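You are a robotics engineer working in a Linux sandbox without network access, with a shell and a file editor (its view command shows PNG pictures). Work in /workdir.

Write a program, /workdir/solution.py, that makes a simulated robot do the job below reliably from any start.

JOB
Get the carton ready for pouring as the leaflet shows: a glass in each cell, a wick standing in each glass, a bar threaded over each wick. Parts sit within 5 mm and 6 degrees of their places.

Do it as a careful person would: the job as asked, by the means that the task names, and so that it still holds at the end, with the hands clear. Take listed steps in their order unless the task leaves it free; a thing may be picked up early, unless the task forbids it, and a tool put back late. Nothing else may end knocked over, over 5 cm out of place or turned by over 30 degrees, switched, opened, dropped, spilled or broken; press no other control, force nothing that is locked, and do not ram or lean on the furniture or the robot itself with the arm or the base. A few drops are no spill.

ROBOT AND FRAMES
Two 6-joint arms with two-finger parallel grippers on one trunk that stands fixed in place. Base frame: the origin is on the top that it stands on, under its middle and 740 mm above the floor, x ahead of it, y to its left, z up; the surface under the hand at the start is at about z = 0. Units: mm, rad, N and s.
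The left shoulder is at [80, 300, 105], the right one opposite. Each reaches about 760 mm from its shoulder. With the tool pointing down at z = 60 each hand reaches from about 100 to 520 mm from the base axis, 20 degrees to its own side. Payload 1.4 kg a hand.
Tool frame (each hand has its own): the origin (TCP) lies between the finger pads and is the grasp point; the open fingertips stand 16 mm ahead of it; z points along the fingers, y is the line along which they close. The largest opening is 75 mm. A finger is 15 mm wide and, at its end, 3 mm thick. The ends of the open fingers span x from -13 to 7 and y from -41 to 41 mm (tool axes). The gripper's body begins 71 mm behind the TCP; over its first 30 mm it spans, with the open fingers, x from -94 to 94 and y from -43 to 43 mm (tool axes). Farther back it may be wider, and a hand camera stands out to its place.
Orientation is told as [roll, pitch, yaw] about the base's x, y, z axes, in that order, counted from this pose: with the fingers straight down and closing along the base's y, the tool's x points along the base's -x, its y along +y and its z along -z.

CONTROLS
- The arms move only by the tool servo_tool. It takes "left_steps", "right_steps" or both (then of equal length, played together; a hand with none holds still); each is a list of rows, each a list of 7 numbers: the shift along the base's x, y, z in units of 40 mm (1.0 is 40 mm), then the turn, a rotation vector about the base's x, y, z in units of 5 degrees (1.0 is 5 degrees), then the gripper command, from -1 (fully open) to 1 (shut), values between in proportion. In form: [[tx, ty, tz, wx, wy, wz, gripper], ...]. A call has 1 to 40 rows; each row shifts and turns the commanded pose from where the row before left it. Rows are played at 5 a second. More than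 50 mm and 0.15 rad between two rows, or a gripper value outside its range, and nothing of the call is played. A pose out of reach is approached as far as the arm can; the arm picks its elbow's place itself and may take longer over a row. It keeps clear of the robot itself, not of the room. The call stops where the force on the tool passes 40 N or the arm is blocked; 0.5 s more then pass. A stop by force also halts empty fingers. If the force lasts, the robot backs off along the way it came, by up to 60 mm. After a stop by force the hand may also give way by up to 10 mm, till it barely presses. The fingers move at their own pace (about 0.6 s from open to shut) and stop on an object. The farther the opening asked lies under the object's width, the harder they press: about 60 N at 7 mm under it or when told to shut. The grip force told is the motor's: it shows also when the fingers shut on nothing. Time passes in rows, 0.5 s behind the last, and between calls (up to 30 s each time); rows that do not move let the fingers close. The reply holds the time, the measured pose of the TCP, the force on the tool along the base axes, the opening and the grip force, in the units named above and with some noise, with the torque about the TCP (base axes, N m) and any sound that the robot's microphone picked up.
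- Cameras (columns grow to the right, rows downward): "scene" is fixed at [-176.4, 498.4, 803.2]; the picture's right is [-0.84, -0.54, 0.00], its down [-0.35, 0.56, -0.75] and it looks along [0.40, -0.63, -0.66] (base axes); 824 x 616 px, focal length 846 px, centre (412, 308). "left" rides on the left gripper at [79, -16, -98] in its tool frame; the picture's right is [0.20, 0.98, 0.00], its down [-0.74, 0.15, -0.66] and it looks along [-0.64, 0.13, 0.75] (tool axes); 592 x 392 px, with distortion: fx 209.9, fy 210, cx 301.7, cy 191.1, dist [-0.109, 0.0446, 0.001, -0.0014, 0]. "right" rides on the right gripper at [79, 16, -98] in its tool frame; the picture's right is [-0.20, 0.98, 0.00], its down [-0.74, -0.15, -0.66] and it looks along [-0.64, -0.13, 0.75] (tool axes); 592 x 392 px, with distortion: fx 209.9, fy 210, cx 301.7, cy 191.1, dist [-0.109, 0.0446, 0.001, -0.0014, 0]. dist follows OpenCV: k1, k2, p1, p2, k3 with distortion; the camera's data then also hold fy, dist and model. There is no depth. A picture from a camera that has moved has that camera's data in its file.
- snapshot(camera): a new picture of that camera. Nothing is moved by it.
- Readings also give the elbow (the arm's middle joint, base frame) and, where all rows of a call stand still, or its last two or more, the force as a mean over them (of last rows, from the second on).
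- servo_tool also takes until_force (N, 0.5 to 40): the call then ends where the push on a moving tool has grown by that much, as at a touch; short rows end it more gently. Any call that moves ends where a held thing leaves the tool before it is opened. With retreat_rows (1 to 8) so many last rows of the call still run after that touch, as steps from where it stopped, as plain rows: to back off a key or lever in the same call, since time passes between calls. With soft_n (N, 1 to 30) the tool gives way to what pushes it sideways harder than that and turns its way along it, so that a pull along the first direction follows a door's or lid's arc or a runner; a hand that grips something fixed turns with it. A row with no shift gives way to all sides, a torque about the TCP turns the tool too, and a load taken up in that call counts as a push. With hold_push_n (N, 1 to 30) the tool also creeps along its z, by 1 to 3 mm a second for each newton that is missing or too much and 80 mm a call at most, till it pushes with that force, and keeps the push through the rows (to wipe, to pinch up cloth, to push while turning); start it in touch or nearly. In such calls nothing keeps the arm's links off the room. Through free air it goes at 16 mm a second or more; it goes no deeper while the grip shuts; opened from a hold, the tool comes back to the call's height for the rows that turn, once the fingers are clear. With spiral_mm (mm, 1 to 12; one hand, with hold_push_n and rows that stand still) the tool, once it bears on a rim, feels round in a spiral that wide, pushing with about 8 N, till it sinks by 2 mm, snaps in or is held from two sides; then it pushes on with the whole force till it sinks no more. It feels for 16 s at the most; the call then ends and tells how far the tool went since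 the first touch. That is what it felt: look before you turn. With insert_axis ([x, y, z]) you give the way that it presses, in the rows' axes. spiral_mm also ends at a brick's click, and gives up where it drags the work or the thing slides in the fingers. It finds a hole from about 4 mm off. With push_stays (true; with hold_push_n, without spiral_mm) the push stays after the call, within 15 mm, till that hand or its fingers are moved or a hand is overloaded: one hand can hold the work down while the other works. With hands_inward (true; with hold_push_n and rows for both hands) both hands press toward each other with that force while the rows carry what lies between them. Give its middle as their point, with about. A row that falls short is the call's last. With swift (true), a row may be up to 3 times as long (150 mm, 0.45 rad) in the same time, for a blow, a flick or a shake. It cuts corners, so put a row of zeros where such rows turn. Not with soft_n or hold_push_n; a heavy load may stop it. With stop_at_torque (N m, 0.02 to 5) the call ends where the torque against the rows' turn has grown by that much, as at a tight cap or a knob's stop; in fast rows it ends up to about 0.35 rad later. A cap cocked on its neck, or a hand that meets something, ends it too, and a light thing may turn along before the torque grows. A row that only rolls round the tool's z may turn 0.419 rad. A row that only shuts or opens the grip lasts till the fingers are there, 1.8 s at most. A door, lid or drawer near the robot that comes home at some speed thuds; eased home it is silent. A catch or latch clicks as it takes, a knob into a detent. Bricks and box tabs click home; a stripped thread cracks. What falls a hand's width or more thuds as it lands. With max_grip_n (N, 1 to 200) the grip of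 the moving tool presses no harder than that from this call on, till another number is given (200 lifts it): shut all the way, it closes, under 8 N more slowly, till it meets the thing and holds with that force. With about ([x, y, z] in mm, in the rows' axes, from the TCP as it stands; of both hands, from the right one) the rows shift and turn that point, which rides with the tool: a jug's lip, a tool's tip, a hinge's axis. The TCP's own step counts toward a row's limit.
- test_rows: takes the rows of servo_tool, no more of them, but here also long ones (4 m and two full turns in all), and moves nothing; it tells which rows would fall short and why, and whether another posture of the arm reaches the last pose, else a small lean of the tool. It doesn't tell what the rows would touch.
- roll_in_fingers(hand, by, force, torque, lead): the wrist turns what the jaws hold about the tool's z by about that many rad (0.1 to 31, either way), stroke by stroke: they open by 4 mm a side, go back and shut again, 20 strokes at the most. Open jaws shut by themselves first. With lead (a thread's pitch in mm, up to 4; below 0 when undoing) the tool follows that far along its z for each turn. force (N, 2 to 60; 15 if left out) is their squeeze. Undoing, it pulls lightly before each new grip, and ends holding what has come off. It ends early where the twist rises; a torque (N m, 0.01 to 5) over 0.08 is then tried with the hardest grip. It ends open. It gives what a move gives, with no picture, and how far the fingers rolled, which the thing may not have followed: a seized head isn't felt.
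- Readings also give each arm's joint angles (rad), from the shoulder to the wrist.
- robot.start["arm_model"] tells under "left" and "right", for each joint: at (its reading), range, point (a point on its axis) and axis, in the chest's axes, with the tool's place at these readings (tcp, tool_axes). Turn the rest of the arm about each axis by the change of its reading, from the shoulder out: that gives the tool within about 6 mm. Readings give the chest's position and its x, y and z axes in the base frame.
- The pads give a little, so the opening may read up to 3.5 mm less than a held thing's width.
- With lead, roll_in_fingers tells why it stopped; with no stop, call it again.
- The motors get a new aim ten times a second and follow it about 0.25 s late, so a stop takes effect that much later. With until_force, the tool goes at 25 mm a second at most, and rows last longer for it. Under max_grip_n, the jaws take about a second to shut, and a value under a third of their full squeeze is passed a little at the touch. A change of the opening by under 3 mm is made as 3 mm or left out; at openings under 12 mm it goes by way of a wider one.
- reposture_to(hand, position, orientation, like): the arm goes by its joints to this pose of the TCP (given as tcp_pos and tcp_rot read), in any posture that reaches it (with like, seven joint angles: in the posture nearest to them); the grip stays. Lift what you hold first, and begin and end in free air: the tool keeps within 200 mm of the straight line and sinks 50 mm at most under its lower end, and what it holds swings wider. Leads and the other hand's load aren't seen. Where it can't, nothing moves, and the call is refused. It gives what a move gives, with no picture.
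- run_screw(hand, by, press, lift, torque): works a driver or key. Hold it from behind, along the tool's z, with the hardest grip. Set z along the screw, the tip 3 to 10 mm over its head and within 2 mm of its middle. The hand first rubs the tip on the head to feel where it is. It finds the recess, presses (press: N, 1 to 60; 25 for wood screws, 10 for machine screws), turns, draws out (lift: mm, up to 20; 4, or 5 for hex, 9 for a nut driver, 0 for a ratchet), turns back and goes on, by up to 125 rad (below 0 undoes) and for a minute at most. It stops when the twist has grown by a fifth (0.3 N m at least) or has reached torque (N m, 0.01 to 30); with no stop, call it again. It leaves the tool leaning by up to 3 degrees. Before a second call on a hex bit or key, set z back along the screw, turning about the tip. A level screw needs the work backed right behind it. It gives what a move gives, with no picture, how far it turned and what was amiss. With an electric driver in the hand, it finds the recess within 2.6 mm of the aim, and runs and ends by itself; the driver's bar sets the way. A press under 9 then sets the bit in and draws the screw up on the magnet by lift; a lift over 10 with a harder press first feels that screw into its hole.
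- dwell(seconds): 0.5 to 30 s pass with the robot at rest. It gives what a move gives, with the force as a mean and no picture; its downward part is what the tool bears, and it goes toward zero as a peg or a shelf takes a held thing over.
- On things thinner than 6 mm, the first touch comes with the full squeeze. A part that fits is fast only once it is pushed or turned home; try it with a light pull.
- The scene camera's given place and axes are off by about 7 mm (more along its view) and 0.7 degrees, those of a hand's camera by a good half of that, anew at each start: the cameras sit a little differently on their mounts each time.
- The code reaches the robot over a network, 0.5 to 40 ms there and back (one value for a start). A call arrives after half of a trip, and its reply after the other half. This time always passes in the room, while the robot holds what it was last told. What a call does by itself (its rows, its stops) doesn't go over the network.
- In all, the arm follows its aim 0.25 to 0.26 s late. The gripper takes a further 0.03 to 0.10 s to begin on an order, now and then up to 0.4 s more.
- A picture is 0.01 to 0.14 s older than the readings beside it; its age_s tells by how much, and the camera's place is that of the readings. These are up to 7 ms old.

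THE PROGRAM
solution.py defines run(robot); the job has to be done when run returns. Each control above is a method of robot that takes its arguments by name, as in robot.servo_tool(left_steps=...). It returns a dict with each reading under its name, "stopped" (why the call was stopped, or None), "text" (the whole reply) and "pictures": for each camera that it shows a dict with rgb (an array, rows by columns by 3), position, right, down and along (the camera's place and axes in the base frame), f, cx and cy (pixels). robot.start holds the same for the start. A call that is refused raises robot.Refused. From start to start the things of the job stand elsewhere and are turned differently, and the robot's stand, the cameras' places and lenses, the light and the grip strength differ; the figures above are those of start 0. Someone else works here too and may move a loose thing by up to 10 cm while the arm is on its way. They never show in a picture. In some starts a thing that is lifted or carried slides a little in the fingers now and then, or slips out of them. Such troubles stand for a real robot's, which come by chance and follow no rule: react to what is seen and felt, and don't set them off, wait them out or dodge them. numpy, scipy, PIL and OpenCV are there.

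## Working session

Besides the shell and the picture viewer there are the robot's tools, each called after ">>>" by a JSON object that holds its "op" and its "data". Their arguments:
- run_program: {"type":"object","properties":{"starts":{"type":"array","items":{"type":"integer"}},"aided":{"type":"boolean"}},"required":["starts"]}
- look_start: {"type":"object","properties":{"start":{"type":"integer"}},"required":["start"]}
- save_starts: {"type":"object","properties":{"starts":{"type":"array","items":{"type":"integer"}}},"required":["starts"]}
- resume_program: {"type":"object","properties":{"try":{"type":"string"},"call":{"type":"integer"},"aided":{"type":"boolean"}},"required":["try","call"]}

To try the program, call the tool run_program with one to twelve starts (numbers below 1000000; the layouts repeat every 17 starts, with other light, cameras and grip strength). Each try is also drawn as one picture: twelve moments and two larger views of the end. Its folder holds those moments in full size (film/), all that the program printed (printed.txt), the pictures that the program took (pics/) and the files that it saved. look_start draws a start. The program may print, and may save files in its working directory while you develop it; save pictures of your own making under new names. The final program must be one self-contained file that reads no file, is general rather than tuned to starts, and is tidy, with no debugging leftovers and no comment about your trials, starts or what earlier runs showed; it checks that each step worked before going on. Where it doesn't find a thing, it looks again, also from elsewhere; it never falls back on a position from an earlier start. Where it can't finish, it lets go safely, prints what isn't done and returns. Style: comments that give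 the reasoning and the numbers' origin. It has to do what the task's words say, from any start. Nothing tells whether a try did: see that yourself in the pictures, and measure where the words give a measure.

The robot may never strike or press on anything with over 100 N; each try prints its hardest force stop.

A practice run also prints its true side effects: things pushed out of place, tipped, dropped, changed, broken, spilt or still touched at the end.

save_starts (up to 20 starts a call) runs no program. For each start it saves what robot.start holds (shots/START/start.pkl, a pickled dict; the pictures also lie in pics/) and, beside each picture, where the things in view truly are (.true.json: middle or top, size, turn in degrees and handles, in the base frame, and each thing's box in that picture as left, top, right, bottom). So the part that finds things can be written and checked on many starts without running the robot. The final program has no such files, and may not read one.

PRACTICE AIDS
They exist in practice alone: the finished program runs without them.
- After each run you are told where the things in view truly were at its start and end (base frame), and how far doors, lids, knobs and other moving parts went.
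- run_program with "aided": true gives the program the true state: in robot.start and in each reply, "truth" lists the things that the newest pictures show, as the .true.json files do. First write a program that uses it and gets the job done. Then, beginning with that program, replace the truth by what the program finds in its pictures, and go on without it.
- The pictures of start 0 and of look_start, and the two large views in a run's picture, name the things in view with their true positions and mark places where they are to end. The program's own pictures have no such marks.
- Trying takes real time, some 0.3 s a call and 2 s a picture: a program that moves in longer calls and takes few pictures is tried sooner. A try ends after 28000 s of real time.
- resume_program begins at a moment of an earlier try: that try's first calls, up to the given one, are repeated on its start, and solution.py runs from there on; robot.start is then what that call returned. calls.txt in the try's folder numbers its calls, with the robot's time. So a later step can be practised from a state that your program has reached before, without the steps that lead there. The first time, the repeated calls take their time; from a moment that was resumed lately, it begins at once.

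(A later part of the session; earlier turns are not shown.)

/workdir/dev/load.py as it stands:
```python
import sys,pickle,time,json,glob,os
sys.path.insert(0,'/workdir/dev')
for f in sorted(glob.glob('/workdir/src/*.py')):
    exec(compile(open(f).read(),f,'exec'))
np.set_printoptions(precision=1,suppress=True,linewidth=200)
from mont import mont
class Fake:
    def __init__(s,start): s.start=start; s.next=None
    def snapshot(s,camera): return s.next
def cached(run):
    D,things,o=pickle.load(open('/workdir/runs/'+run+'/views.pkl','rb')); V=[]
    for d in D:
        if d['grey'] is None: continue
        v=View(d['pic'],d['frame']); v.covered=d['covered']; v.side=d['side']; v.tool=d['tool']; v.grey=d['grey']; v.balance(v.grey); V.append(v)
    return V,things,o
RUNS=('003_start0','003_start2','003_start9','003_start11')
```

```bash
cd /workdir; cat src/60_room.py; cat dev/build.sh dev/wrap.py dev/loc.py dev/ed.py
```

```text
# ------------------------------------------------------------------------------------------------
# The room: what stands where, and how to move and look about in it
# ------------------------------------------------------------------------------------------------

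TRAVEL_MARGIN = 15.0        # the tool strays up to 8 mm from a path at travelling pace
REACH_MARGIN = 0.04         # rad that each joint keeps from its ends, for the friction's lead
WORK_AREA = (-260, -450), (300, 560)


class Room:
    def __init__(self, robot):
        self.robot = robot
        self.scene, base = find_board(robot.start["pictures"]["scene"])
        self.arms = [Arm(robot, side, base) for side in ("left", "right")]
        self.parts = []
        self.chance = np.random.default_rng(0)
        # Until the hands have looked: wherever the leaflet may stand, and a layer higher than the wicks.
        self.leaflet = Solid(frame_of(turn(np.radians(27) * Y), (235, 0, 60)), (63, 290, 230))
        self.unseen = [Solid.between((-600, -900, 0), (600, 900, 125))]

    def blinds(self, but=None):
        """What hides things from the cameras."""
        return [CARTON] + [solid for part in self.parts if part is not but for solid in part.solids]

    def obstacles(self, arm, but=(), alone=False):
        other, = (each for each in self.arms if each is not arm)
        trunk = [Solid(arm.linkage.base @ frame_of(place=half * Z), (half, radius, radius), True)
                 for half, radius in ((50, 54), (350, 32))]
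        parts = [solid for part in self.parts if part not in (*but, arm.held) for solid in part.solids]
        return ([TABLE, BOARD, CARTON, self.leaflet, arm.column] + trunk + STOPS + RAILS + parts + self.unseen
                + ([other.column] if alone else other.solids))

    @staticmethod
    def clearance(arm, joints, gap, solids, load=None):
        """How far the arm stays from the solids at these readings; load: points in the tool's frame."""
        centres, radii = arm.body(joints, gap)
        if load is not None:
            centres = np.concatenate([centres, carried(arm.linkage.true_chain(joints)[0], load)], -2)
            radii = np.concatenate([radii, np.zeros(load.shape[-2])])
        return np.min([(solid.distance(centres) - radii).min(-1) for solid in solids], 0)

    def travel(self, arm, goal):
        """Takes the arm to these readings by the cheapest of some hundred ways that is clear.

        A way rises by the shoulder, crosses by a point in between, and comes down again.  With a
        load it is kept low and beside other things, in case the load should fall.
        """
        solids, ends = self.obstacles(arm), np.array([arm.joints, goal])
        load = carried(arm.hold, arm.held.HULL) if arm.held else None
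        tools, points, axes = arm.linkage.true_chain(ends)
        rise = arm.linkage.effects(points, axes, tools[:, :3, 3])[:, 2, 1]
        chance, count = np.random.default_rng(0), 400
        lifts = np.maximum(chance.uniform(60, 300, (count, 1)) - tools[:, 2, 3], 0) * (chance.random((count, 2)) < 0.8)
        upper = ends + (lifts / rise)[..., None] * np.eye(6)[1]
        stray = chance.normal(size=(count, 6)) * [0.2, 0.25, 0.3, 0.2, 0, 0] * chance.random((count, 1)) ** 2 * 2
        share = chance.uniform(0.2, 0.8, (count, 1))
        between = share * upper[:, 0] + (1 - share) * upper[:, 1] + stray
        knots = np.stack([0 * between + ends[0], upper[:, 0], between, upper[:, 1], 0 * between + ends[1]], 1)
        knots[0] = np.linspace(*ends, 5)
        knots[:, 1:-1] = np.clip(knots[:, 1:-1], *(arm.linkage.limits + [[REACH_MARGIN], [-REACH_MARGIN]]))

        def points_of(ways, each):
            shares = np.arange(1, each + 1)[:, None] / each
            dense = ways[..., :-1, None, :] + shares * np.diff(ways, axis=-2)[..., None, :]
            dense = np.concatenate([ways[..., :1, :], dense.reshape(ways.shape[:-2] + (-1, 6))], -2)
            frames = arm.linkage.true_chain(dense)[0]
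            steps = np.maximum(length(np.diff(frames[..., :3, 3], axis=-2)), 100 * length(np.diff(dense, axis=-2)))
            return dense, frames, steps

        _, frames, steps = points_of(knots, 4)
        price = np.ones(steps.shape)
        if arm.held:
            middles = (frames[:, 1:] @ arm.hold)[..., :3, 3]
            below = np.min([solid.distance(middles * [1, 1, 0] + 28 * Z) for solid in self.blinds(arm.held)], 0)
            price += middles[..., 2] / 100 + 3 * np.exp(-np.maximum(below, 0) / 25)
        at_ends = self.clearance(arm, ends, arm.gap, solids, load)
        ways = knots[np.argsort((price * steps).sum(1))]
        for (margin, slope, pace), way in itertools.product(((TRAVEL_MARGIN, 0.2, 28), (7, 0.03, 10)), ways):
            for each in (4, 24):
                dense, _, steps = points_of(way, each)
                gone = np.concatenate([[0], np.cumsum(steps)])
                # The ends may be tighter than the margin; the way has to get clear of them soon.
                needed = np.minimum(at_ends[0] + slope * gone, at_ends[1] + slope * (gone[-1] - gone)) - 1.5
                if (self.clearance(arm, dense, arm.gap, solids, load) < np.minimum(needed, margin)).any():
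                    break
            else:
                return arm.follow(way[1:], 0.7 * pace if arm.held else pace)
        raise Trouble(f"there is no clear way for the {arm.side} arm")

    def park(self, arm):
        """Draws the hand back and up, to its own side."""
        outward = 1 if arm.side == "left" else -1
        tool = (arm.linkage.base @ spun(0.35 * outward, arm.linkage.points[0] * [1, 1, 0])
                @ frame_of(turn(-0.6 * Y) @ TOOL_DOWN, (250, 0, 210)))
        joints = arm.linkage.solve(tool)[0]
        if np.abs(joints - arm.joints).max() > 0.1:
            self.travel(arm, joints)

    def make_room_for(self, arm):
        for other in self.arms:
            if other is not arm:
                self.park(other)

    def look(self, arm):
        view = arm.snapshot()
        if arm.held:
            arm.held.frame = arm.tool @ arm.hold
        view.located = arm.locate(view, self.blinds())
        return view

    def overview(self, arm):
        """A new view from the scene camera, with the arms masked but for this one's load."""
        view = View(self.robot.snapshot(camera="scene")["pictures"]["scene"], self.scene.frame)
        arm.cover_hand(view, arm.tool, arm.gap)
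        for each in self.arms:
            for solid in each.solids[:-1 if each is arm else None]:
                view.cover(solid.corners, 0)
        view.balance(self.scene.grey)
        locate_camera(view, spread_of(2, 0.002), self.blinds())
        return view

    def viewpoints(self, arm, points, count):
        """Readings from which the hand's camera sees these points best, and how well (0 to 1) it does."""
        options = grid(np.radians(np.arange(-80, 81, 10)), [190, 260, 330, 400], [165], np.radians(np.arange(-100, 101, 40)))
        # A second look is taken from other places than the first.
        options += self.chance.uniform(-1, 1, options.shape) * [0.08, 30, 0, 0.3]
        tools = (arm.linkage.base @ spun(options[:, 0], arm.linkage.points[0] * [1, 1, 0])
                 @ frame_of(turn(-0.3 * Y), options[:, [1, 0, 2]] * [1, 0, 1]) @ spun(options[:, 3]) @ frame_of(TOOL_DOWN))
        # Beyond the table's part that the job takes up, anything may stand.
        tools = tools[(np.abs(tools[:, 1, 3] - 60) < 480)]
        joints, room = arm.linkage.solve(tools)
        joints, tools = joints[room > REACH_MARGIN], tools[room > REACH_MARGIN]
        clear = self.clearance(arm, joints, WIDEST, self.obstacles(arm)) > TRAVEL_MARGIN
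        joints, cameras = joints[clear], tools[clear] @ arm.linkage.mount
        local = carried(inverse(cameras), points)
        worth = arm.lens.shows(arm.lens.pixels(local), 15) * np.minimum(240 / length(local), 1) ** 2
        for solid in self.blinds() + [self.leaflet]:
            if solid.distance(points).min() > 0:
                worth *= [1 - 0.8 * solid.hides(camera[:3, 3], points) for camera in cameras]
        # A view counts only if enough of the board's edges are in it to locate it.
        edges = carried(inverse(cameras), BOLD_EDGES.points)
        worth *= np.minimum((arm.lens.shows(arm.lens.pixels(edges)) & (length(edges) < 450)).sum(1) / 120, 1)[:, None]
        wanted, chosen = np.ones(len(points)), []
        while len(chosen) < count and worth.any():
            best = np.argmax(worth @ wanted)
            chosen.append(joints[best])
            wanted *= 1 - 0.75 * worth[best]
            # Views from near one place tell the same.
            worth *= np.minimum(length(cameras[:, :3, 3] - cameras[best, :3, 3]) / 110, 1)[:, None]
        return chosen, 1 - wanted.mean()

    def tour(self, arm, stops):
        """Looks from each of these readings, going to the nearest one next."""
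        self.make_room_for(arm)
        arm.open_to(WIDEST)
        views = []
        while stops:
            self.travel(arm, stops.pop(np.argmin([length((stop - arm.joints) * [2, 1, 1, 1, 1, 0.6]) for stop in stops])))
            views.append(self.look(arm))
        return views

    def survey(self):
        """Each hand looks over its side of the table; that also calibrates the arms."""
        spots = grid(np.arange(-220, 261, 30), np.arange(-400, 501, 30), [30])
        spots = spots[self.leaflet.distance(spots) > 0]
        views = []
        for arm in self.arms:
            near = spots[(length(spots - arm.shoulder) < 500) & (length(spots - arm.shoulder) > 130)]
            own = self.tour(arm, self.viewpoints(arm, near, 8)[0])
            arm.find_fingers(own)
            for view in own + own:
                view.located = arm.locate(view, [])
            views += [view for view in own if view.located]
        return views + [self.overview(arm)]

    def look_over(self, points, count):
        """Views of these points, by the hand that can see them best."""
        arm, (stops, _) = max(((arm, self.viewpoints(arm, points, count)) for arm in self.arms if not arm.held),
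                              key=lambda option: option[1][1])
        return self.tour(arm, stops) + [self.overview(arm)]

    def take_stock(self, middle, radius):
        """Looks round a place, measures the parts in sight anew, and seeks those that are missing."""
        spots = middle * [1, 1, 0] + grid(*[np.linspace(-1, 1, 7) * each for each in radius], [45])
        views = self.look_over(spots[self.leaflet.distance(spots) > 0], 4)
        for part in list(self.parts):
            blinds = self.blinds(part)
            # At 0.65 px a mm the hand's camera is 320 mm away.
            near = [view for view in part.best_views(views, blinds) if view.detail(part.place) > 0.65]
            if len(near) >= 2:
                part.spread = part.spread + part.resting(0.5, 0.02) + spread_of(0.3, 0.01)
                if not part.track(near, part.resting(3, 0.1) + (part.cell is not None) * spread_of(2, 0.08), blinds):
                    print("The", part, "at", part.place.round(), "is gone.")
                    self.parts.remove(part)
        self.seek(views, middle[:2] - 170, middle[:2] + 170, dropped=True)
        if len(self.parts) < 12:
            self.seek(views + self.survey(), *WORK_AREA)

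    def seek(self, views, low, high, dropped=False):
        """Adds those of the missing parts that these views show between two corners."""
        self.unseen = []
        for kind in KINDS:
            missing = 4 - sum(isinstance(part, kind) for part in self.parts)
            if missing:
                spots = grid(np.arange(low[0], high[0], kind.STEP), np.arange(low[1], high[1], kind.STEP), [0])
                spots = spots[self.leaflet.distance(spots + 20 * Z) > 0]
                found = kind.search(views, spots, [CARTON, self.leaflet], self.parts, missing, dropped)
                print("Found", [(str(part), part.place.round(1).tolist(), round(float(tilt_of(part.frame)), 2), round(float(part.merit), 2)) for part in found])
                self.parts += found
#!/bin/sh
# build.sh [dev]
cd /workdir
first=1; : > solution.py
for f in src/*.py; do
  python3 - "$f" >> solution.py <<'PY'
import sys
print(open(sys.argv[1]).read().rstrip()+"\n\n")
PY
done
python3 - <<'PY'
s=open('/workdir/solution.py').read().rstrip()+"\n"; open('/workdir/solution.py','w').write(s)
PY
[ "$1" = dev ] && cat dev/wrap.py >> solution.py
python3 -m py_compile solution.py && wc -l solution.py


# ---- development wrapper ----
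import pickle, time, traceback
np.set_printoptions(precision=1, suppress=True, linewidth=200)
_run = run
TRACE = []
_print = print
def print(*a, **k):
    TRACE.append(' '.join(map(str, a)))
    if not TRACE[-1].startswith(('  ', 'Stock', 'glass [', 'wick [', 'bar [', 'glass to', 'wick to', 'bar to', 'Found')) or '!!' in TRACE[-1]: _print(TRACE[-1][:200])
class Logged:
    def __init__(s, robot):
        s.r = robot; s.start = robot.start; s.Refused = robot.Refused; s.log = [('start', {}, robot.start)]
        s.truth = robot.start.get('truth'); s.clock = 0
    def __getattr__(s, name):
        def call(**k):
            r = getattr(s.r, name)(**k)
            keep = dict(r)
            if r.get('pictures'):
                keep['pictures'] = {c: dict(p, rgb=None, png=cv2.imencode('.png', np.asarray(p['rgb']))[1]) for c, p in r['pictures'].items()}
            s.log.append((name, k, keep)); s.clock = r.get('clock', s.clock)
            if name == 'snapshot': s.truth = (r.get('truth') or []) + (s.truth or [] if k['camera'] == 'scene' else [])
            if r.get('stopped'): print('  !! call', len(s.log) - 1, 'stopped:', r['stopped'])
            if 'sound' in r and r['sound']: print('  !! call', len(s.log) - 1, 'sound', r['sound'])
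            return r
        return call
NAMES = {'glass': 'petal glass', 'wick': 'long wick', 'bar': 'centring bar'}
_fit = Part.track
VERBOSE = True
def fit_logged(self, view, *a, **k):
    self.merits = 0, 0
    before = self.frame.copy(); self.moved = False
    ok = _fit(self, view, *a, **k)
    if VERBOSE:
        T = [t for t in ROBOT.truth or [] if t['name'] == NAMES[str(self)]]
        C = [t for t in (ROBOT.truth or []) + (ROBOT.start.get('truth') or []) if t['name'] == 'pouring carton']
        txt = ''
        if T and C:
            P = np.array([t['centre'] for t in T]) - np.array(C[0]['centre']) * [1, 1, 0]; i = np.argmin(length(P - self.place))
            txt = 'err %s true tilt %d yaw %d' % (self.place - P[i], T[i]['tilt'], T[i]['yaw'])
        TRACE.append('    #%d %s %s %.2f (%.2f %.2f) at %s moved %s tilt %.0f yaw %.0f %s' % (len(ROBOT.log) - 1, self, ('MOVED' if self.moved else 'ok') if ok else 'LOST', self.share, *self.merits, self.place, self.place - before[:3, 3], np.degrees(tilt_of(self.frame)), np.degrees(heading_of(self.frame)), txt))
    return ok
Part.track = fit_logged
_settle = Arm.settle
def settle_logged(self, goal, limits, point=np.zeros(3)):
    n = len(ROBOT.log); m0 = self.miss(goal, (1, 1, .01), point)[0]
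    _settle(self, goal, limits, point)
    m, w = self.miss(goal, limits, point)
    TRACE.append('      settle %s calls %d from %s to %s worst %.1f' % (limits, len(ROBOT.log) - n, m0, self.miss(goal, (1, 1, .01), point)[0], w))
Arm.settle = settle_logged
def run(robot):
    global ROBOT
    ROBOT = Logged(robot); t = time.process_time()
    try: _run(ROBOT)
    except Exception: TRACE.append(traceback.format_exc()); _print(TRACE[-1][-600:])
    finally:
        print('calls', len(ROBOT.log), 'pictures', sum(l[0] == 'snapshot' for l in ROBOT.log), 'clock', ROBOT.clock, 'cpu %.0f' % (time.process_time() - t))
        if 'Replay' not in type(robot).__name__:
            pickle.dump(ROBOT.log, open('log.pkl', 'wb')); open('trace.txt', 'w').write('\n'.join(TRACE) + '\n')
# replays a run up to call N with its own (or, with SRC=1, the present) code, logging every locate; loc.py run N show...
import sys,pickle,os,glob,cv2,numpy as np
sys.path.insert(0,'/workdir/dev'); from mont import mont
run=sys.argv[1]; d='/workdir/runs/'+run; N=int(sys.argv[2]); SHOW=list(map(int,sys.argv[3:]))
G={'__name__':'sol'}; exec(compile(open(d+'/solution.py').read(),'sol','exec'),G)
L=pickle.load(open(d+'/log.pkl','rb'))
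class End(BaseException): pass
class Replay:
    class Refused(Exception): pass
    def __init__(s): s.start=L[0][2]; s.i=0
    def __getattr__(s,name):
        def call(**k):
            s.i+=1
            if s.i>N: raise End
            n,kk,r=L[s.i]; assert n==name,(s.i,n,name)
            if r.get('pictures'): r=dict(r,pictures={c:dict(p,rgb=cv2.imdecode(p['png'],1)) for c,p in r['pictures'].items()})
            return r
        return call
R=Replay(); IM={}
osnap=G['Arm'].snapshot
def snap(self): v=osnap(self); v.n=R.i; return v
G['Arm'].snapshot=snap
olc=G['locate_camera']
def lc(view,spread,solids):
    e=view.frame.copy(); f=olc(view,spread,solids); n=getattr(view,'n',-R.i); st=G['step_between'](e,f.frame)
    if not os.environ.get('Q'): print(n,'good' if f.good else 'BAD',f.count,'%.2f'%f.share,'eye',view.eye.round(0),'step',st[:3].round(1),np.degrees(st[3:]).round(1),'grey',np.round(view.grey))
    if n in SHOW:
        im=cv2.resize(view.rgb[...,::-1].copy(),None,fx=1.4*592/view.rgb.shape[1],fy=1.4*592/view.rgb.shape[1],interpolation=cv2.INTER_CUBIC); s=1.4*592/view.rgb.shape[1]
        for q in view.project(G['ALL_EDGES'].points): cv2.circle(im,(int((q[0]+.5)*s),int((q[1]+.5)*s)),1,(0,0,255),-1)
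        cv2.putText(im,str(n),(4,16),0,.55,(0,255,255),1); IM[n]=im
    return f
G['locate_camera']=lc
try: G['run'](R)
except End: pass
if IM: mont(list(IM.values()),'pics/a.png',2)
def edit(p,*pairs):
    s=open(p).read()
    for a,b in pairs:
        if isinstance(a,tuple):
            i=s.index(a[0]); j=s.index(a[1],i) if a[1] else len(s); s=s[:i]+b+s[j:]
        else:
            assert s.count(a)==1,(p,a,s.count(a)); s=s.replace(a,b)
    open(p,'w').write(s)
```

```bash
cd /workdir; cat src/70_job.py; ls; ls tries 2>/dev/null | tr '\n' ' '
```

```text
# ------------------------------------------------------------------------------------------------
# The job
# ------------------------------------------------------------------------------------------------

# Angles (degrees) between the fingers and the axis of a part that lies on its side.  Beyond the
# righting ones the hand would meet the board, either in taking the part or in standing it up.
RIGHTING_SLANTS = [-50, -42, -35, 40, 50, 60]
EASY_SLANTS = [-42, 50]
ALL_SLANTS = [sign * slant for sign in (-1, 1) for slant in range(60, 131, 10)]


class Job(Room):
    def __init__(self, robot):
        super().__init__(robot)
        self.busy = None        # the arm at work and its part, till that is seen where it was put

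    # Planning

    def rate(self, arm, tools, lifts, pivots, gap, solids):
        """The cost of working at each of these tool frames: infinite if the arm cannot, or not safely."""
        costs = np.full(len(tools), np.inf)
        low, room = arm.linkage.solve(tools)
        able = np.flatnonzero(room > REACH_MARGIN)
        if len(able):
            high, room_above = arm.linkage.solve(arm.raised(tools, lifts, pivots)[able], low[able])
            room = np.minimum(room[able], room_above)
            ground_room = self.clearance(arm, low[able], gap, solids[:2])
            clear = np.min([self.clearance(arm, joints, gap, solids[2:])
                            for joints in (low[able], (low[able] + high) / 2, high)], 0)
            costs[able] = np.where((room > REACH_MARGIN) & (clear > 1.5) & (ground_room > 0.3),
                                   4 * np.exp(-room / 0.12) + 12 * np.exp(-clear / 4) + np.abs(low[able, 4] - np.pi / 2), np.inf)
        return costs

    @staticmethod
    def hover_height(part, tools):
        """How far above these frames the fingertips are 15 mm clear of the part's top."""
        return part.top + 15 + FINGER_Z[-1] - tools[..., 2, 3]

    def in_the_way(self, arm, part, in_cell, alone=False):
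        """The obstacles at work on a part.  Under a bar the fingertips dip into the glass, with 5 mm to spare."""
        spared = [other for other in self.parts if in_cell and isinstance(part, Bar) and isinstance(other, Glass)]
        return self.obstacles(arm, [part] + [other for other in spared if other.cell is not None], alone)

    def cell_goals(self, part, cell):
        """The frames for a part in a cell: amid the cell's middle and what is already there."""
        below = [other for other in self.parts if other.cell == cell and KINDS.index(type(other)) < KINDS.index(type(part))]
        place = np.mean([part.home(cell)] + [other.place for other in below], 0)
        for wick in (other for other in below if isinstance(other, Wick)):
            # A bar's hole clears the wick by 2.8 mm; half of that is kept.
            aside = (place - wick.place) * [1, 1, 0]
            place = wick.place + unit(aside) * min(length(aside), 1.4)
        return frame_of(part.TWINS, [*place[:2], part.home(cell)[2]])

    def spare_goals(self, part, pose, height):
        """Frames on free spots of the board, with this rotation but any heading, and their prices.

        Those are cheapest from which the arm that is nearest the carton works well.
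        """
        shoulder = min((arm.shoulder for arm in self.arms), key=length)
        spots = grid(np.arange(-105, 106, 35), np.arange(-330, 331, 30), [BOARD_TOP + height])
        free = np.min([solid.distance(spots) for solid in self.blinds(part) + RAILS + [self.leaflet]], 0)
        prices = 6 * np.exp(-free / 30) + np.abs(length(spots - shoulder) - 330) / 60 + length(spots - part.place) / 100
        prices[free < 20 + length(part.HULL @ pose[:2].T).max()] = np.inf
        best, turns = np.argsort(prices)[:30], headings(24) @ pose
        return frame_of(turns, spots[best, None]).reshape(-1, 4, 4), np.repeat(prices[best], len(turns))

    def destinations(self, part):
        """Where the part may go, best first: frames, their prices, and the lift to come down from."""
        if part.fault < 2.5 and part.corrections and not self.unwanted(part) and not part.doubtful:
            goals = self.cell_goals(part, part.cell)
            yield goals[[np.argmin(length(step_between(part.frame, goals)[:, 3:]))]], np.zeros(1), 0
        below = KINDS[:KINDS.index(type(part))]
        free = [cell for cell in CELLS
                if [type(other) for other in self.stack(cell) if other is not part] == list(below)]
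        if free and self.next_kind(part) is type(part) and not part.doubtful:
            goals = np.concatenate([self.cell_goals(part, cell) for cell in free])
            yield goals, np.zeros(len(goals)), part.LIFT
        yield *self.spare_goals(part, np.eye(3), -part.FOOT[2]), 25
        if not part.upright and len(part.RESTS) > 1:
            # No grip that stands it up can be had here, so it is laid, same side up, where one can.
            (pose, *_), height = part.RESTS[1]
            goals, prices = self.spare_goals(part, pose @ turn((np.pi - part.spins()[0]) * Z), height)
            grips, costs = part.grips(EASY_SLANTS)
            tools = (goals[:, None] @ grips[costs < 4]).reshape(-1, 4, 4)
            costs = [self.rate(arm, tools, 45, tools[:, :3, 3], part.OPENING, self.obstacles(arm, [part], True))
                     for arm in self.arms]
            yield goals, prices + np.min(costs, 0).reshape(len(goals), -1).min(1), 25
        # The last resort is to set it down as it hangs, or just over the board, and see how it settles.
        for drop in (0, 8):
            yield *self.spare_goals(part, part.frame[:3, :3], drop - (part.HULL @ part.frame[2, :3]).min()), 25

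    def plan(self, part, goals, prices, lift):
        """The cheapest way to bring the part to one of the goals: cost, arm and grip."""
        goals, prices, best = goals[np.isfinite(prices)], prices[np.isfinite(prices)], (np.inf, None, None)
        if not len(goals):
            return best
        placed = type(part)(goals[0])
        grips, grip_costs = part.grips(RIGHTING_SLANTS if placed.upright else ALL_SLANTS)
        tools = part.frame @ grips
        for arm in self.arms:
            solids = self.in_the_way(arm, part, part.cell is not None, alone=True)
            costs = grip_costs + self.rate(arm, tools, self.hover_height(part, tools), tools[:, :3, 3], part.opening, solids)
            order = np.argsort(costs)[:np.isfinite(costs).sum()]
            solids = self.in_the_way(arm, part, placed.cell is not None, alone=True)
            # Some thousand pairs of grip and goal are rated at a time, till the rest cannot do better.
            for some in np.array_split(order, len(order) * len(goals) // 3000 + 1):
                if len(some) and costs[some[0]] + prices.min() + 2 < best[0]:
                    ends = (goals[:, None] @ grips[some]).reshape(-1, 4, 4)
                    pivots = np.repeat(carried(goals, part.FOOT[None])[:, 0], len(some), 0)
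                    totals = (self.rate(arm, ends, lift, pivots, part.RELEASE, solids).reshape(len(goals), -1)
                              + costs[some] + prices[:, None]).min(0)
                    best = min(best, (totals.min(), arm, grips[some[np.argmin(totals)]]), key=lambda plan: plan[0])
        return best

    # Handling

    def see_held(self, arm):
        """Looks, and measures the held part in the fingers.

        The views are all alike, so each is weighed against the same earlier knowledge: how the
        part lay when it was gripped, or when it was last seen to have slid.
        """
        # The hand's camera looks along the plane in which things slide, so alone it cannot tell how far.
        views, part = [self.look(arm), self.overview(arm)], arm.held
        tool, blinds = views[0].tool, self.blinds(part)
        if not part.GAPS[0] < arm.gap < part.GAPS[1]:
            raise Trouble(f"the {part} has left the fingers")
        both = np.kron(np.eye(2), tool[:3, :3])
        part.frame, part.spread = tool @ arm.anchor[0], both @ arm.anchor[1] @ both.T
        slide = spread_of((4, 0.7, 4), part.SWING, tool[:3, :3], part.place - tool[:3, 3])
        seen = part.track(views, slide, blinds, 0.15) or part.track(views, 5 * slide, blinds, 0.15)
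        arm.hold = inverse(tool) @ part.frame
        if seen and part.moved:
            arm.anchor = arm.hold, both.T @ part.spread @ both
        part.spread = spread_of(0.6, 0.01) + part.spread
        if not seen and not part.doubtful:
            part.doubtful = True
            raise Trouble(f"the {part} is not seen in the fingers")

    def see_resting(self, arm, part, slack, under=()):
        """Looks, and measures a part that stands free, and those under it."""
        views = [self.look(arm)]
        for each in (part, *under):
            if not each.track(views, slack, self.blinds(each)):
                raise Trouble(f"the {each} is not where it should be")

    def pick(self, arm, part, grip, lift):
        self.busy = arm, part
        self.make_room_for(arm)
        arm.open_to(part.opening)
        tool = part.frame @ grip
        hover = self.hover_height(part, tool)
        self.travel(arm, arm.linkage.solve(arm.raised(tool, hover, tool[:3, 3]))[0])
        # The fingertips stop 4 mm over the part till they are true, and then go down beside it.
        for above, limits in ((hover - 11, (1.5, 2.5, 0.05)), (0, (1.5, 1, 0.04))):
            self.see_resting(arm, part, part.resting(3, 0.1))
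            tool = part.frame @ grip
            arm.settle(arm.raised(tool, above, tool[:3, 3]), limits)
        self.see_resting(arm, part, part.resting(3, 0.1))
        # Closing, the fingers bring the part to their middle.
        hold = inverse(arm.tool) @ part.frame
        hold[1, 3] = 0
        arm.open_to(0, max_grip_n=part.FORCE)
        if not part.GAPS[0] < arm.gap < part.GAPS[1]:
            raise Trouble(f"the fingers missed the {part}")
        arm.held, arm.hold, arm.anchor = part, hold, (hold, spread_of((0.6, 0.8, 0.5), (0.03, 0.015, 0.04)))
        if part.cell is None:
            arm.glide(arm.raised(arm.tool, 25, carried(arm.tool @ hold, part.FOOT[None])[0]))
        elif lift:
            self.lift_out(arm)
        self.see_held(arm)

    def lift_out(self, arm):
        """Lifts the held part straight out of its cell, or off its wick, in short watched steps."""
        part = arm.held
        start, foot = part.frame, carried(part.frame, part.FOOT[None])[0]
        rest = part.SEAT + part.LIFT - foot[2]
        for height in np.linspace(0, rest, max(int(rest / 15) + 2, 0))[1:]:
            self.steer(arm, arm.raised(start, height, foot), (1.5, 3, 0.05), 1)

    def steer(self, arm, target, limits, tries=3):
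        """Brings the held part to a frame, till a picture shows its foot within the limits; tells if one did."""
        for attempt in range(tries + 1):
            self.see_held(arm)
            tool, foot = target @ inverse(arm.hold), carried(arm.hold, arm.held.FOOT[None])[0]
            close = arm.miss(tool, limits, foot)[1] < 1.3
            if close or attempt == tries:
                return close
            arm.settle(tool, limits, foot)

    def put(self, arm):
        part = arm.held
        for goals, prices, lift in self.destinations(part):
            tools, feet = goals @ inverse(arm.hold), carried(goals, part.FOOT[None])[:, 0]
            in_cell = type(part)(goals[0]).cell is not None
            costs = self.rate(arm, tools, lift, feet, part.RELEASE, self.in_the_way(arm, part, in_cell)) + prices
            if np.isfinite(costs.min()):
                break
        else:
            raise Trouble(f"the {part} cannot be put down as it is held")
        best = np.argmin(costs)
        goal, foot = goals[best], feet[best]
        print(part, "to", goal[:3, 3].round(1), "cost", costs[best].round(1))
        if lift:
            if length(part.place[:2] - np.clip(part.place[:2], -CARTON.size[:2], CARTON.size[:2])) == 0:
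                self.lift_out(arm)
            self.travel(arm, arm.linkage.solve(arm.raised(tools[best], lift, foot))[0])
            self.see_held(arm)
            tool = (goal @ inverse(arm.hold))[None]
            if part.moved and np.isinf(self.rate(arm, tool, lift, foot[None], part.RELEASE, self.in_the_way(arm, part, in_cell))):
                raise Trouble(f"the {part} has slid too far to go there")
            if in_cell and isinstance(part, Bar):
                self.thread(arm, goal, foot)
            else:
                self.steer(arm, arm.raised(goal, lift - 8, foot), (2, 3, 0.05), 2)
        self.land(arm, goal, foot)
        arm.open_to(part.RELEASE)
        arm.held = None
        part.frame = stepped(goal, step_between(goal, part.frame) * [1, 1, 0, 0, 0, 1])
        part.spread, part.doubtful = part.resting(1, 0.03), False
        self.withdraw(arm)
        # A bar is threaded if its wick still stands, and so sticks out of the hole.
        under = self.stack(part.cell)[1:2] if in_cell and isinstance(part, Bar) else []
        self.see_resting(arm, part, part.resting(2, 0.1) + spread_of(1, 0.05), under)
        self.busy = None

    def thread(self, arm, goal, foot):
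        """Sets the hole of the held bar 5 mm over the wick's tip, and lowers it till the tip is through."""
        wick = self.stack(Bar(goal).cell)[1]
        tip = carried(wick.frame, -wick.FOOT[None])[0]
        over = shifted(arm.raised(goal, tip[2] + 5 - foot[2], foot), (tip - foot) * [1, 1, 0])
        if not self.steer(arm, over, (0.5, 2, 0.04), 6) and not self.steer(arm, over, (1, 2.5, 0.06), 3):
            raise Trouble("the bar's hole does not come to rest over the wick")
        arm.lower(tip[2] - 10, carried(arm.hold, Bar.FOOT[None])[0])
        self.steer(arm, arm.raised(goal, tip[2] - 10 - foot[2], foot), (1.5, 4, 0.06), 1)
        arm.lower(foot[2] + 12, carried(arm.hold, Bar.FOOT[None])[0])

    def land(self, arm, goal, foot):
        """Sets the held part true 2.5 mm over its goal, where nothing drags on it, and then down."""
        part = arm.held
        # Going down, the shoulder's arc draws the foot in a little.
        way = foot - arm.shoulder
        over = shifted(arm.raised(goal, 2.5, foot), -2.5 * way[2] * way * [1, 1, 0] / (way[:2] @ way[:2]))
        for _ in range(3):
            self.steer(arm, over, (0.8, 1.2, 0.025))
            arm.lower(foot[2] - 0.3, carried(arm.hold, part.FOOT[None])[0])
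            if self.steer(arm, goal, (1.2, 1.2, 0.035), 0):
                return

    def withdraw(self, arm, least=0):
        """Lifts the fingers 15 mm clear of whatever is between or beside them, and of the given height."""
        tool = arm.tool
        tops = [part.top for part in self.parts if length((part.place - tool[:3, 3])[:2]) < 45]
        height = max([least] + tops) + 15 + FINGER_Z[-1] - tool[2, 3]
        if height > 3:
            arm.glide(arm.raised(tool, height, tool[:3, 3]))

    # The order of work

    def stack(self, cell):
        """The parts in a cell, from the bottom up."""
        return sorted((part for part in self.parts if part.cell == cell), key=lambda part: (KINDS.index(type(part)), part.place[2]))

    def unwanted(self, part):
        """Whether a part in a cell has to come out: it is not the next in its stack, or lies on one that must."""
        stack = self.stack(part.cell)
        below = stack[:stack.index(part)]
        return ([type(other) for other in below] != list(KINDS[:KINDS.index(type(part))])
                or any(other.fault > 0.9 for other in below))

    def settled(self, kind, cell, but=None):
        """Whether a part of this kind is well placed in the cell."""
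        return any(isinstance(part, kind) and part is not but and part.fault < 0.9 and not self.unwanted(part)
                   for part in self.stack(cell))

    def next_kind(self, held=None):
        """The first kind that is not yet in every cell."""
        return next((kind for kind in KINDS if not all(self.settled(kind, cell, held) for cell in CELLS)), None)

    def next_parts(self):
        """The parts of which one is to be moved next, nearest first."""
        for cell in CELLS:
            for part in self.stack(cell)[-1:]:
                if self.unwanted(part) or part.fault > (0.55 if part.corrections < 2 else 0.9):
                    part.corrections += 1
                    return [part]
        shoulder = min((arm.shoulder for arm in self.arms), key=length)
        loose = [part for part in self.parts if type(part) is self.next_kind() and part.cell is None]
        return sorted(loose, key=lambda part: length(part.place - shoulder))

    def take_next(self, parts):
        for part in parts:
            for goals, prices, lift in self.destinations(part):
                cost, arm, grip = self.plan(part, goals, prices, lift)
                if np.isfinite(cost):
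                    print(part, part.place.round(1), arm.side, round(cost, 1), "fault", round(part.fault, 2))
                    return self.pick(arm, part, grip, lift and part.LIFT)
        raise Trouble(f"no arm can take the {parts[0]}")

    def recover(self):
        """Finds out how things stand after a step has failed."""
        arm, part = self.busy
        if arm.held:
            arm.play_rows([arm.joints + arm.lead.mean(0)] * 3)
            if part.GAPS[0] < arm.gap < part.GAPS[1]:
                return self.see_held(arm)
            arm.held = None
            part.frame = arm.tool @ arm.hold
        self.busy = None
        self.parts.remove(part)
        # Till the part is found again, it may stand anywhere near.
        self.unseen = [Solid(frame_of(place=part.place * [1, 1, 0]), (110, 130, 130), True)]
        arm.open_to(max(part.RELEASE, arm.gap))
        self.withdraw(arm, 115)
        self.take_stock(part.place, (90, 90))

    def work(self):
        """Takes one step after the other till the job is done, or till too many have failed."""
        views = self.survey()
        self.leaflet = find_leaflet(views)
        self.seek(views, *WORK_AREA)
        checked, troubles, shaken = Glass, 0, False
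        # Without a hitch it takes 27 steps.
        for _ in range(120):
            try:
                if shaken and self.busy:
                    self.recover()
                elif self.busy:
                    self.put(self.busy[0])
                elif self.next_kind() is not checked:
                    # One kind is seen to be right in every cell before the next is begun.
                    self.take_stock(np.zeros(3), (15, 93))
                    print("Stock:", [(str(p), p.place.round(1).tolist()) for p in self.parts if p.cell is not None])
                    checked = self.next_kind()
                elif parts := self.next_parts():
                    self.take_next(parts)
                elif checked is None:
                    return
                else:
                    troubles += 4
                    self.seek(self.survey(), *WORK_AREA, dropped=False)
                shaken = False
            except Trouble as trouble:
                print("Trouble:", trouble)
                troubles, shaken = troubles + (1 if self.busy else 4), True
            if troubles > 30:
                raise Trouble("too many steps have failed")

    def finish(self):
        """Lets go of what is still held, takes the hands away, and tells what is left undone."""
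        for arm in self.arms:
            if arm.held:
                with contextlib.suppress(Trouble):
                    self.put(arm)
            if arm.held:
                # It is lowered till it touches something, so that it does not fall.
                height = carried(arm.tool @ arm.hold, arm.held.HULL)[:, 2].min()
                with contextlib.suppress(Trouble):
                    arm.send([[0, 0, -max(height, 0) / 40 / 30, 0, 0, 0, arm.grip]] * 30, until_force=8)
                with contextlib.suppress(Trouble):
                    arm.held = None
                    arm.open_to(arm.gap + 14)
        for arm in self.arms:
            with contextlib.suppress(Trouble):
                self.withdraw(arm)
                self.park(arm)
        for number, cell in enumerate(CELLS, 1):
            lacking = [kind.__name__.lower() for kind in KINDS if not self.settled(kind, cell)]
            if lacking:
                print(f"Not done: cell {number} from the rack has no well placed {', '.join(lacking)}.")


def run(robot):
    job = None
    try:
        job = Job(robot)
        job.work()
    except Trouble as trouble:
        print("Giving up:", trouble)
    if job:
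        job.finish()
    else:
        print("Not done: nothing has been moved.")
__pycache__
dev
pics
runs
shots
solution.py
src
start0
```

```bash
cd /workdir; ls runs | tr '\n' ' '; ls runs/*/log.pkl | wc -l; du -sh runs; df -h . | tail -1; free -g; python3 dev/loc.py 016_start35 18 | head -40; grep -n "stopped" runs/016_start3[35]/trace.txt | head
```

```text
002_start0 003_start0 003_start11 003_start2 003_start9 004_start0 004_start11 004_start2 005_start0 006_start0 006_start1 006_start3 006_start4 006_start5 006_start6 007_start5 008_start5 009_start5 010_start0 010_start5 011_start5 012_start2 012_start7 012_start8 012_start9 013_start10 013_start11 013_start16 013_start5 013_start9 014_start11 014_start12 014_start13 014_start14 014_start16 014_start3 015_start0 016_start20 016_start28 016_start31 016_start33 016_start35 016_start42 35
6.5G	runs
/dev/vda        252G  7.9G   74G  10% /
               total        used        free      shared  buff/cache   available
Mem:               3           0           3           0           0           3
Swap:              0           0           0
0 good 635 0.71 eye [-528.  923.  996.] step [-15.2 -22.6  -2. ] [ 0.7 -0.6  0.6] grey [65. 64. 66.]
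3 good 181 0.58 eye [-15. 386. 241.] step [ 30.3 -35.9  -0.6] [ 2.4  2.5 -2.6] grey [70. 73. 78.]
5 good 69 0.56 eye [ 32. 476. 247.] step [-3.7 -4.7 -4. ] [ 0.5 -0.2  0.2] grey [69. 70. 75.]
7 BAD 133 0.52 eye [-174.  396.  235.] step [-6.  -6.4  8.8] [-0.9 -0.1 -0.2] grey [68. 70. 74.]
9 BAD 76 0.35 eye [-104.  297.  234.] step [ 1.2  1.8 -1. ] [ 1.1 -0.1 -0.3] grey [63. 65. 69.]
11 BAD 140 0.26 eye [-208.  249.  240.] step [ -1.7 -10.4   8.9] [-0.8  0.6 -1.8] grey [65. 67. 71.]
13 good 253 0.65 eye [-156.  105.  247.] step [-27.3   7.   -3.4] [-1.2 -4.3  0.6] grey [61. 62. 66.]
15 good 173 0.92 eye [-48. 125. 251.] step [ -6.9 -18.5   3.5] [ 0.2 -2.7  0.5] grey [64. 66. 70.]
17 good 300 0.59 eye [-226.  151.  233.] step [-2.6 -2.4 -3.4] [ 0.5 -0.7  0. ] grey [61. 62. 66.]
3 good 178 0.74 eye [-17. 386. 240.] step [ 2.5 -0.7  1.3] [0.1 0.1 0. ] grey [70. 72. 77.]
5 good 99 0.58 eye [ 33. 475. 247.] step [-1.1 -1.  -1.1] [-0.1  0.3  0.3] grey [69. 70. 74.]
7 BAD 104 0.29 eye [-178.  414.  224.] step [ 0.5 -0.3  0.2] [-0.1 -0.1 -0.4] grey [70. 72. 76.]
9 good 247 0.58 eye [-122.  308.  229.] step [-0.3 -0.6  0.6] [-0.3 -0.2  0.1] grey [63. 65. 68.]
11 BAD 160 0.26 eye [-221.  257.  230.] step [-0.3  1.  -0.5] [ 0.1 -0.5 -0.7] grey [65. 66. 70.]
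13 good 306 0.67 eye [-156.   97.  248.] step [-3.7 -0.1 -0.2] [-0.3 -0.  -0.6] grey [58. 60. 63.]
15 good 184 0.92 eye [-47. 126. 252.] step [-2.4 -1.1 -0.1] [0.1 0.  0.2] grey [63. 64. 69.]
17 good 377 0.58 eye [-227.  151.  232.] step [ 3.2 -0.8 -2.1] [ 0.1 -0.6 -0.2] grey [61. 62. 66.]
3 good 193 0.55 eye [-27. 388. 236.] step [ 2.8 -0.2 -0. ] [ 0.4 -0.3 -0.3] grey [70. 72. 77.]
5 good 118 0.65 eye [ 26. 474. 247.] step [-0.6 -1.6 -0.8] [-0.3  0.   0.1] grey [68. 70. 75.]
7 BAD 144 0.38 eye [-184.  411.  220.] step [-0.4 -0.3  0.1] [-0.5 -0.3 -0.1] grey [70. 72. 75.]
9 good 246 0.58 eye [-125.  306.  227.] step [ 0.  -0.5  0.3] [-0.3 -0.1  0.2] grey [63. 64. 68.]
11 BAD 273 0.43 eye [-225.  254.  227.] step [-1.7  2.7 -0.8] [ 0.  -0.8 -1.1] grey [65. 67. 70.]
13 good 300 0.66 eye [-156.   95.  247.] step [-2.5 -0.   0.2] [-0.2  0.  -0.6] grey [58. 60. 63.]
15 good 185 0.93 eye [-48. 125. 251.] step [-1.  -0.7 -0.4] [0.1 0.  0.1] grey [63. 64. 69.]
17 good 380 0.59 eye [-227.  150.  231.] step [ 1.5 -0.4 -1.4] [ 0.1 -0.3 -0.1] grey [61. 62. 66.]
calls 19 pictures 8 clock 39.0 cpu 6
runs/016_start33/trace.txt:8:  !! call 41 stopped: stopped in row 34 (left hand): the force on the tool passed its limit at 46 N (the readings are from after the stop); the commanded pose is now the measured one
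runs/016_start33/trace.txt:9:Trouble: the left arm stopped in row 34 (left hand): the force on the tool passed its limit at 46 N (the readings are from after the stop); the commanded pose is now the measured one
runs/016_start33/trace.txt:16:  !! call 62 stopped: stopped in row 12 (left hand): the force on the tool passed its limit at 42 N (the readings are from after the stop); the commanded pose is now the measured one
runs/016_start33/trace.txt:17:Trouble: the left arm stopped in row 12 (left hand): the force on the tool passed its limit at 42 N (the readings are from after the stop); the commanded pose is now the measured one
```

```bash
cd /workdir; Q=1 python3 dev/loc.py 016_start35 18 3 5 9 13 | head; cat dev/mont.py; cat dev/relog.py | head -50
```

```text
calls 19 pictures 8 clock 39.0 cpu 6
import sys,cv2,numpy as np
def mont(files,out,cols=3,scale=1.0,rot=False):
    ims=[]
    for f in files:
        im=cv2.imread(f) if isinstance(f,str) else f.copy()
        if rot: im=im[::-1,::-1].copy()
        if scale!=1: im=cv2.resize(im,None,fx=scale,fy=scale,interpolation=cv2.INTER_CUBIC if scale>1 else cv2.INTER_AREA)
        if isinstance(f,str): cv2.putText(im,f.split('/')[-1][:-4],(4,14),0,0.5,(0,255,255),1)
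        ims.append(im)
    h=max(i.shape[0] for i in ims); w=max(i.shape[1] for i in ims)
    rows=(len(ims)+cols-1)//cols
    M=np.zeros((rows*h,cols*w,3),np.uint8)
    for k,i in enumerate(ims): M[k//cols*h:k//cols*h+i.shape[0],k%cols*w:k%cols*w+i.shape[1]]=i
    cv2.imwrite(out,M)
if __name__=='__main__':
    mont(sys.argv[4:],sys.argv[1],int(sys.argv[2]),float(sys.argv[3]))
exec(open('/workdir/dev/load.py').read())
NAMED={'petal glass':Glass,'long wick':Wick,'centring bar':Bar}
def readlog(run):
    L=pickle.load(open('/workdir/runs/'+run+'/log.pkl','rb'))
    for n,k,r in L[1:]:
        for p in (r.get('pictures') or {}).values():
            if p.get('rgb') is None: p['rgb']=cv2.imdecode(p.pop('png'),1)
    return L
def truth_parts(truth,o):
    return [NAMED[t['name']](spun(np.radians(t['yaw']),np.array(t['centre'])-o)) for t in truth or [] if t['name'] in NAMED]
def relog(run):
    """views by call number, located"""
    f='/workdir/runs/'+run+'/relog.pkl'
    if os.path.exists(f): D,o=pickle.load(open(f,'rb'))
    else:
        L=readlog(run); st=L[0][2]; sv,base=find_board(st['pictures']['scene'])
        C=[t['centre'] for n,k,r in L for t in r.get('truth') or [] if t['name']=='pouring carton']
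        o=np.array(C[0])*[1,1,0] if C else inverse(base)[:3,3]*[1,1,0]
        R=Fake(st); arms={s:Arm(R,s,base) for s in ('left','right')}; own={'left':[],'right':[]}; D={}
        for i,(n,k,r) in enumerate(L):
            if i and 'left_tcp_pos' in r:
                for a in arms.values(): a.read(r)
            if n=='snapshot' and k['camera']!='scene':
                a=arms[k['camera']]; R.next=r; v=a.snapshot(); e=v.frame
                ok=a.locate(v,[s for p in truth_parts(r.get('truth'),o) for s in p.solids]); own[a.side].append(v)
                if len(own[a.side])==8:
                    a.find_fingers(own[a.side])
                    for w in own[a.side]*2: a.locate(w,[])
                own[a.side]=own[a.side][:9]
                D[i]=dict(pic=r['pictures'][a.side],frame=v.frame,covered=v.covered,side=a.side,tool=v.tool,grey=a.grey,truth=r.get('truth'),located=ok,gap=v.gap,expected=e,count=v.fit.count,share=v.fit.share,spread=v.fit.spread,joints=v.joints)
        pickle.dump((D,o),open(f,'wb'))
    class Lazy(dict):
        def __missing__(s,i):
            d=D[i]; v=View(d['pic'],d['frame']); v.__dict__.update({k:x for k,x in d.items() if k!='pic'}); v.balance(v.grey); v.n=i; v.parts=truth_parts(v.truth,o); return v
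    V=Lazy(); V.ids=sorted(D); V.D=D
    return V,o
def crop(v,at,size=150,scale=3,parts=(),chan=None):
    px=v.project(np.asarray(at,float)); px=np.round(px)
    src=v.rgb[...,::-1].copy() if chan is None else cv2.cvtColor(np.clip(chan*255,0,255).astype(np.uint8),cv2.COLOR_GRAY2BGR)
    im=cv2.resize(cv2.getRectSubPix(src,(size+1,size+1),tuple(map(float,px))),None,fx=scale,fy=scale,interpolation=cv2.INTER_CUBIC)
    for p in parts:
        for e in p.edges(carried(inverse(p.frame),v.eye[None])[0]):
            for q in v.project(carried(p.frame,e.points)):
                q=(q-px+size/2+.5)*scale-.5; cv2.circle(im,(int(round(q[0])),int(round(q[1]))),1,(0,0,255),-1)
    im=im[::-1,::-1].copy() if v.focal[0]<500 else im; cv2.putText(im,str(getattr(v,'n','')),(4,16),0,.55,(0,255,255),1); return im
```

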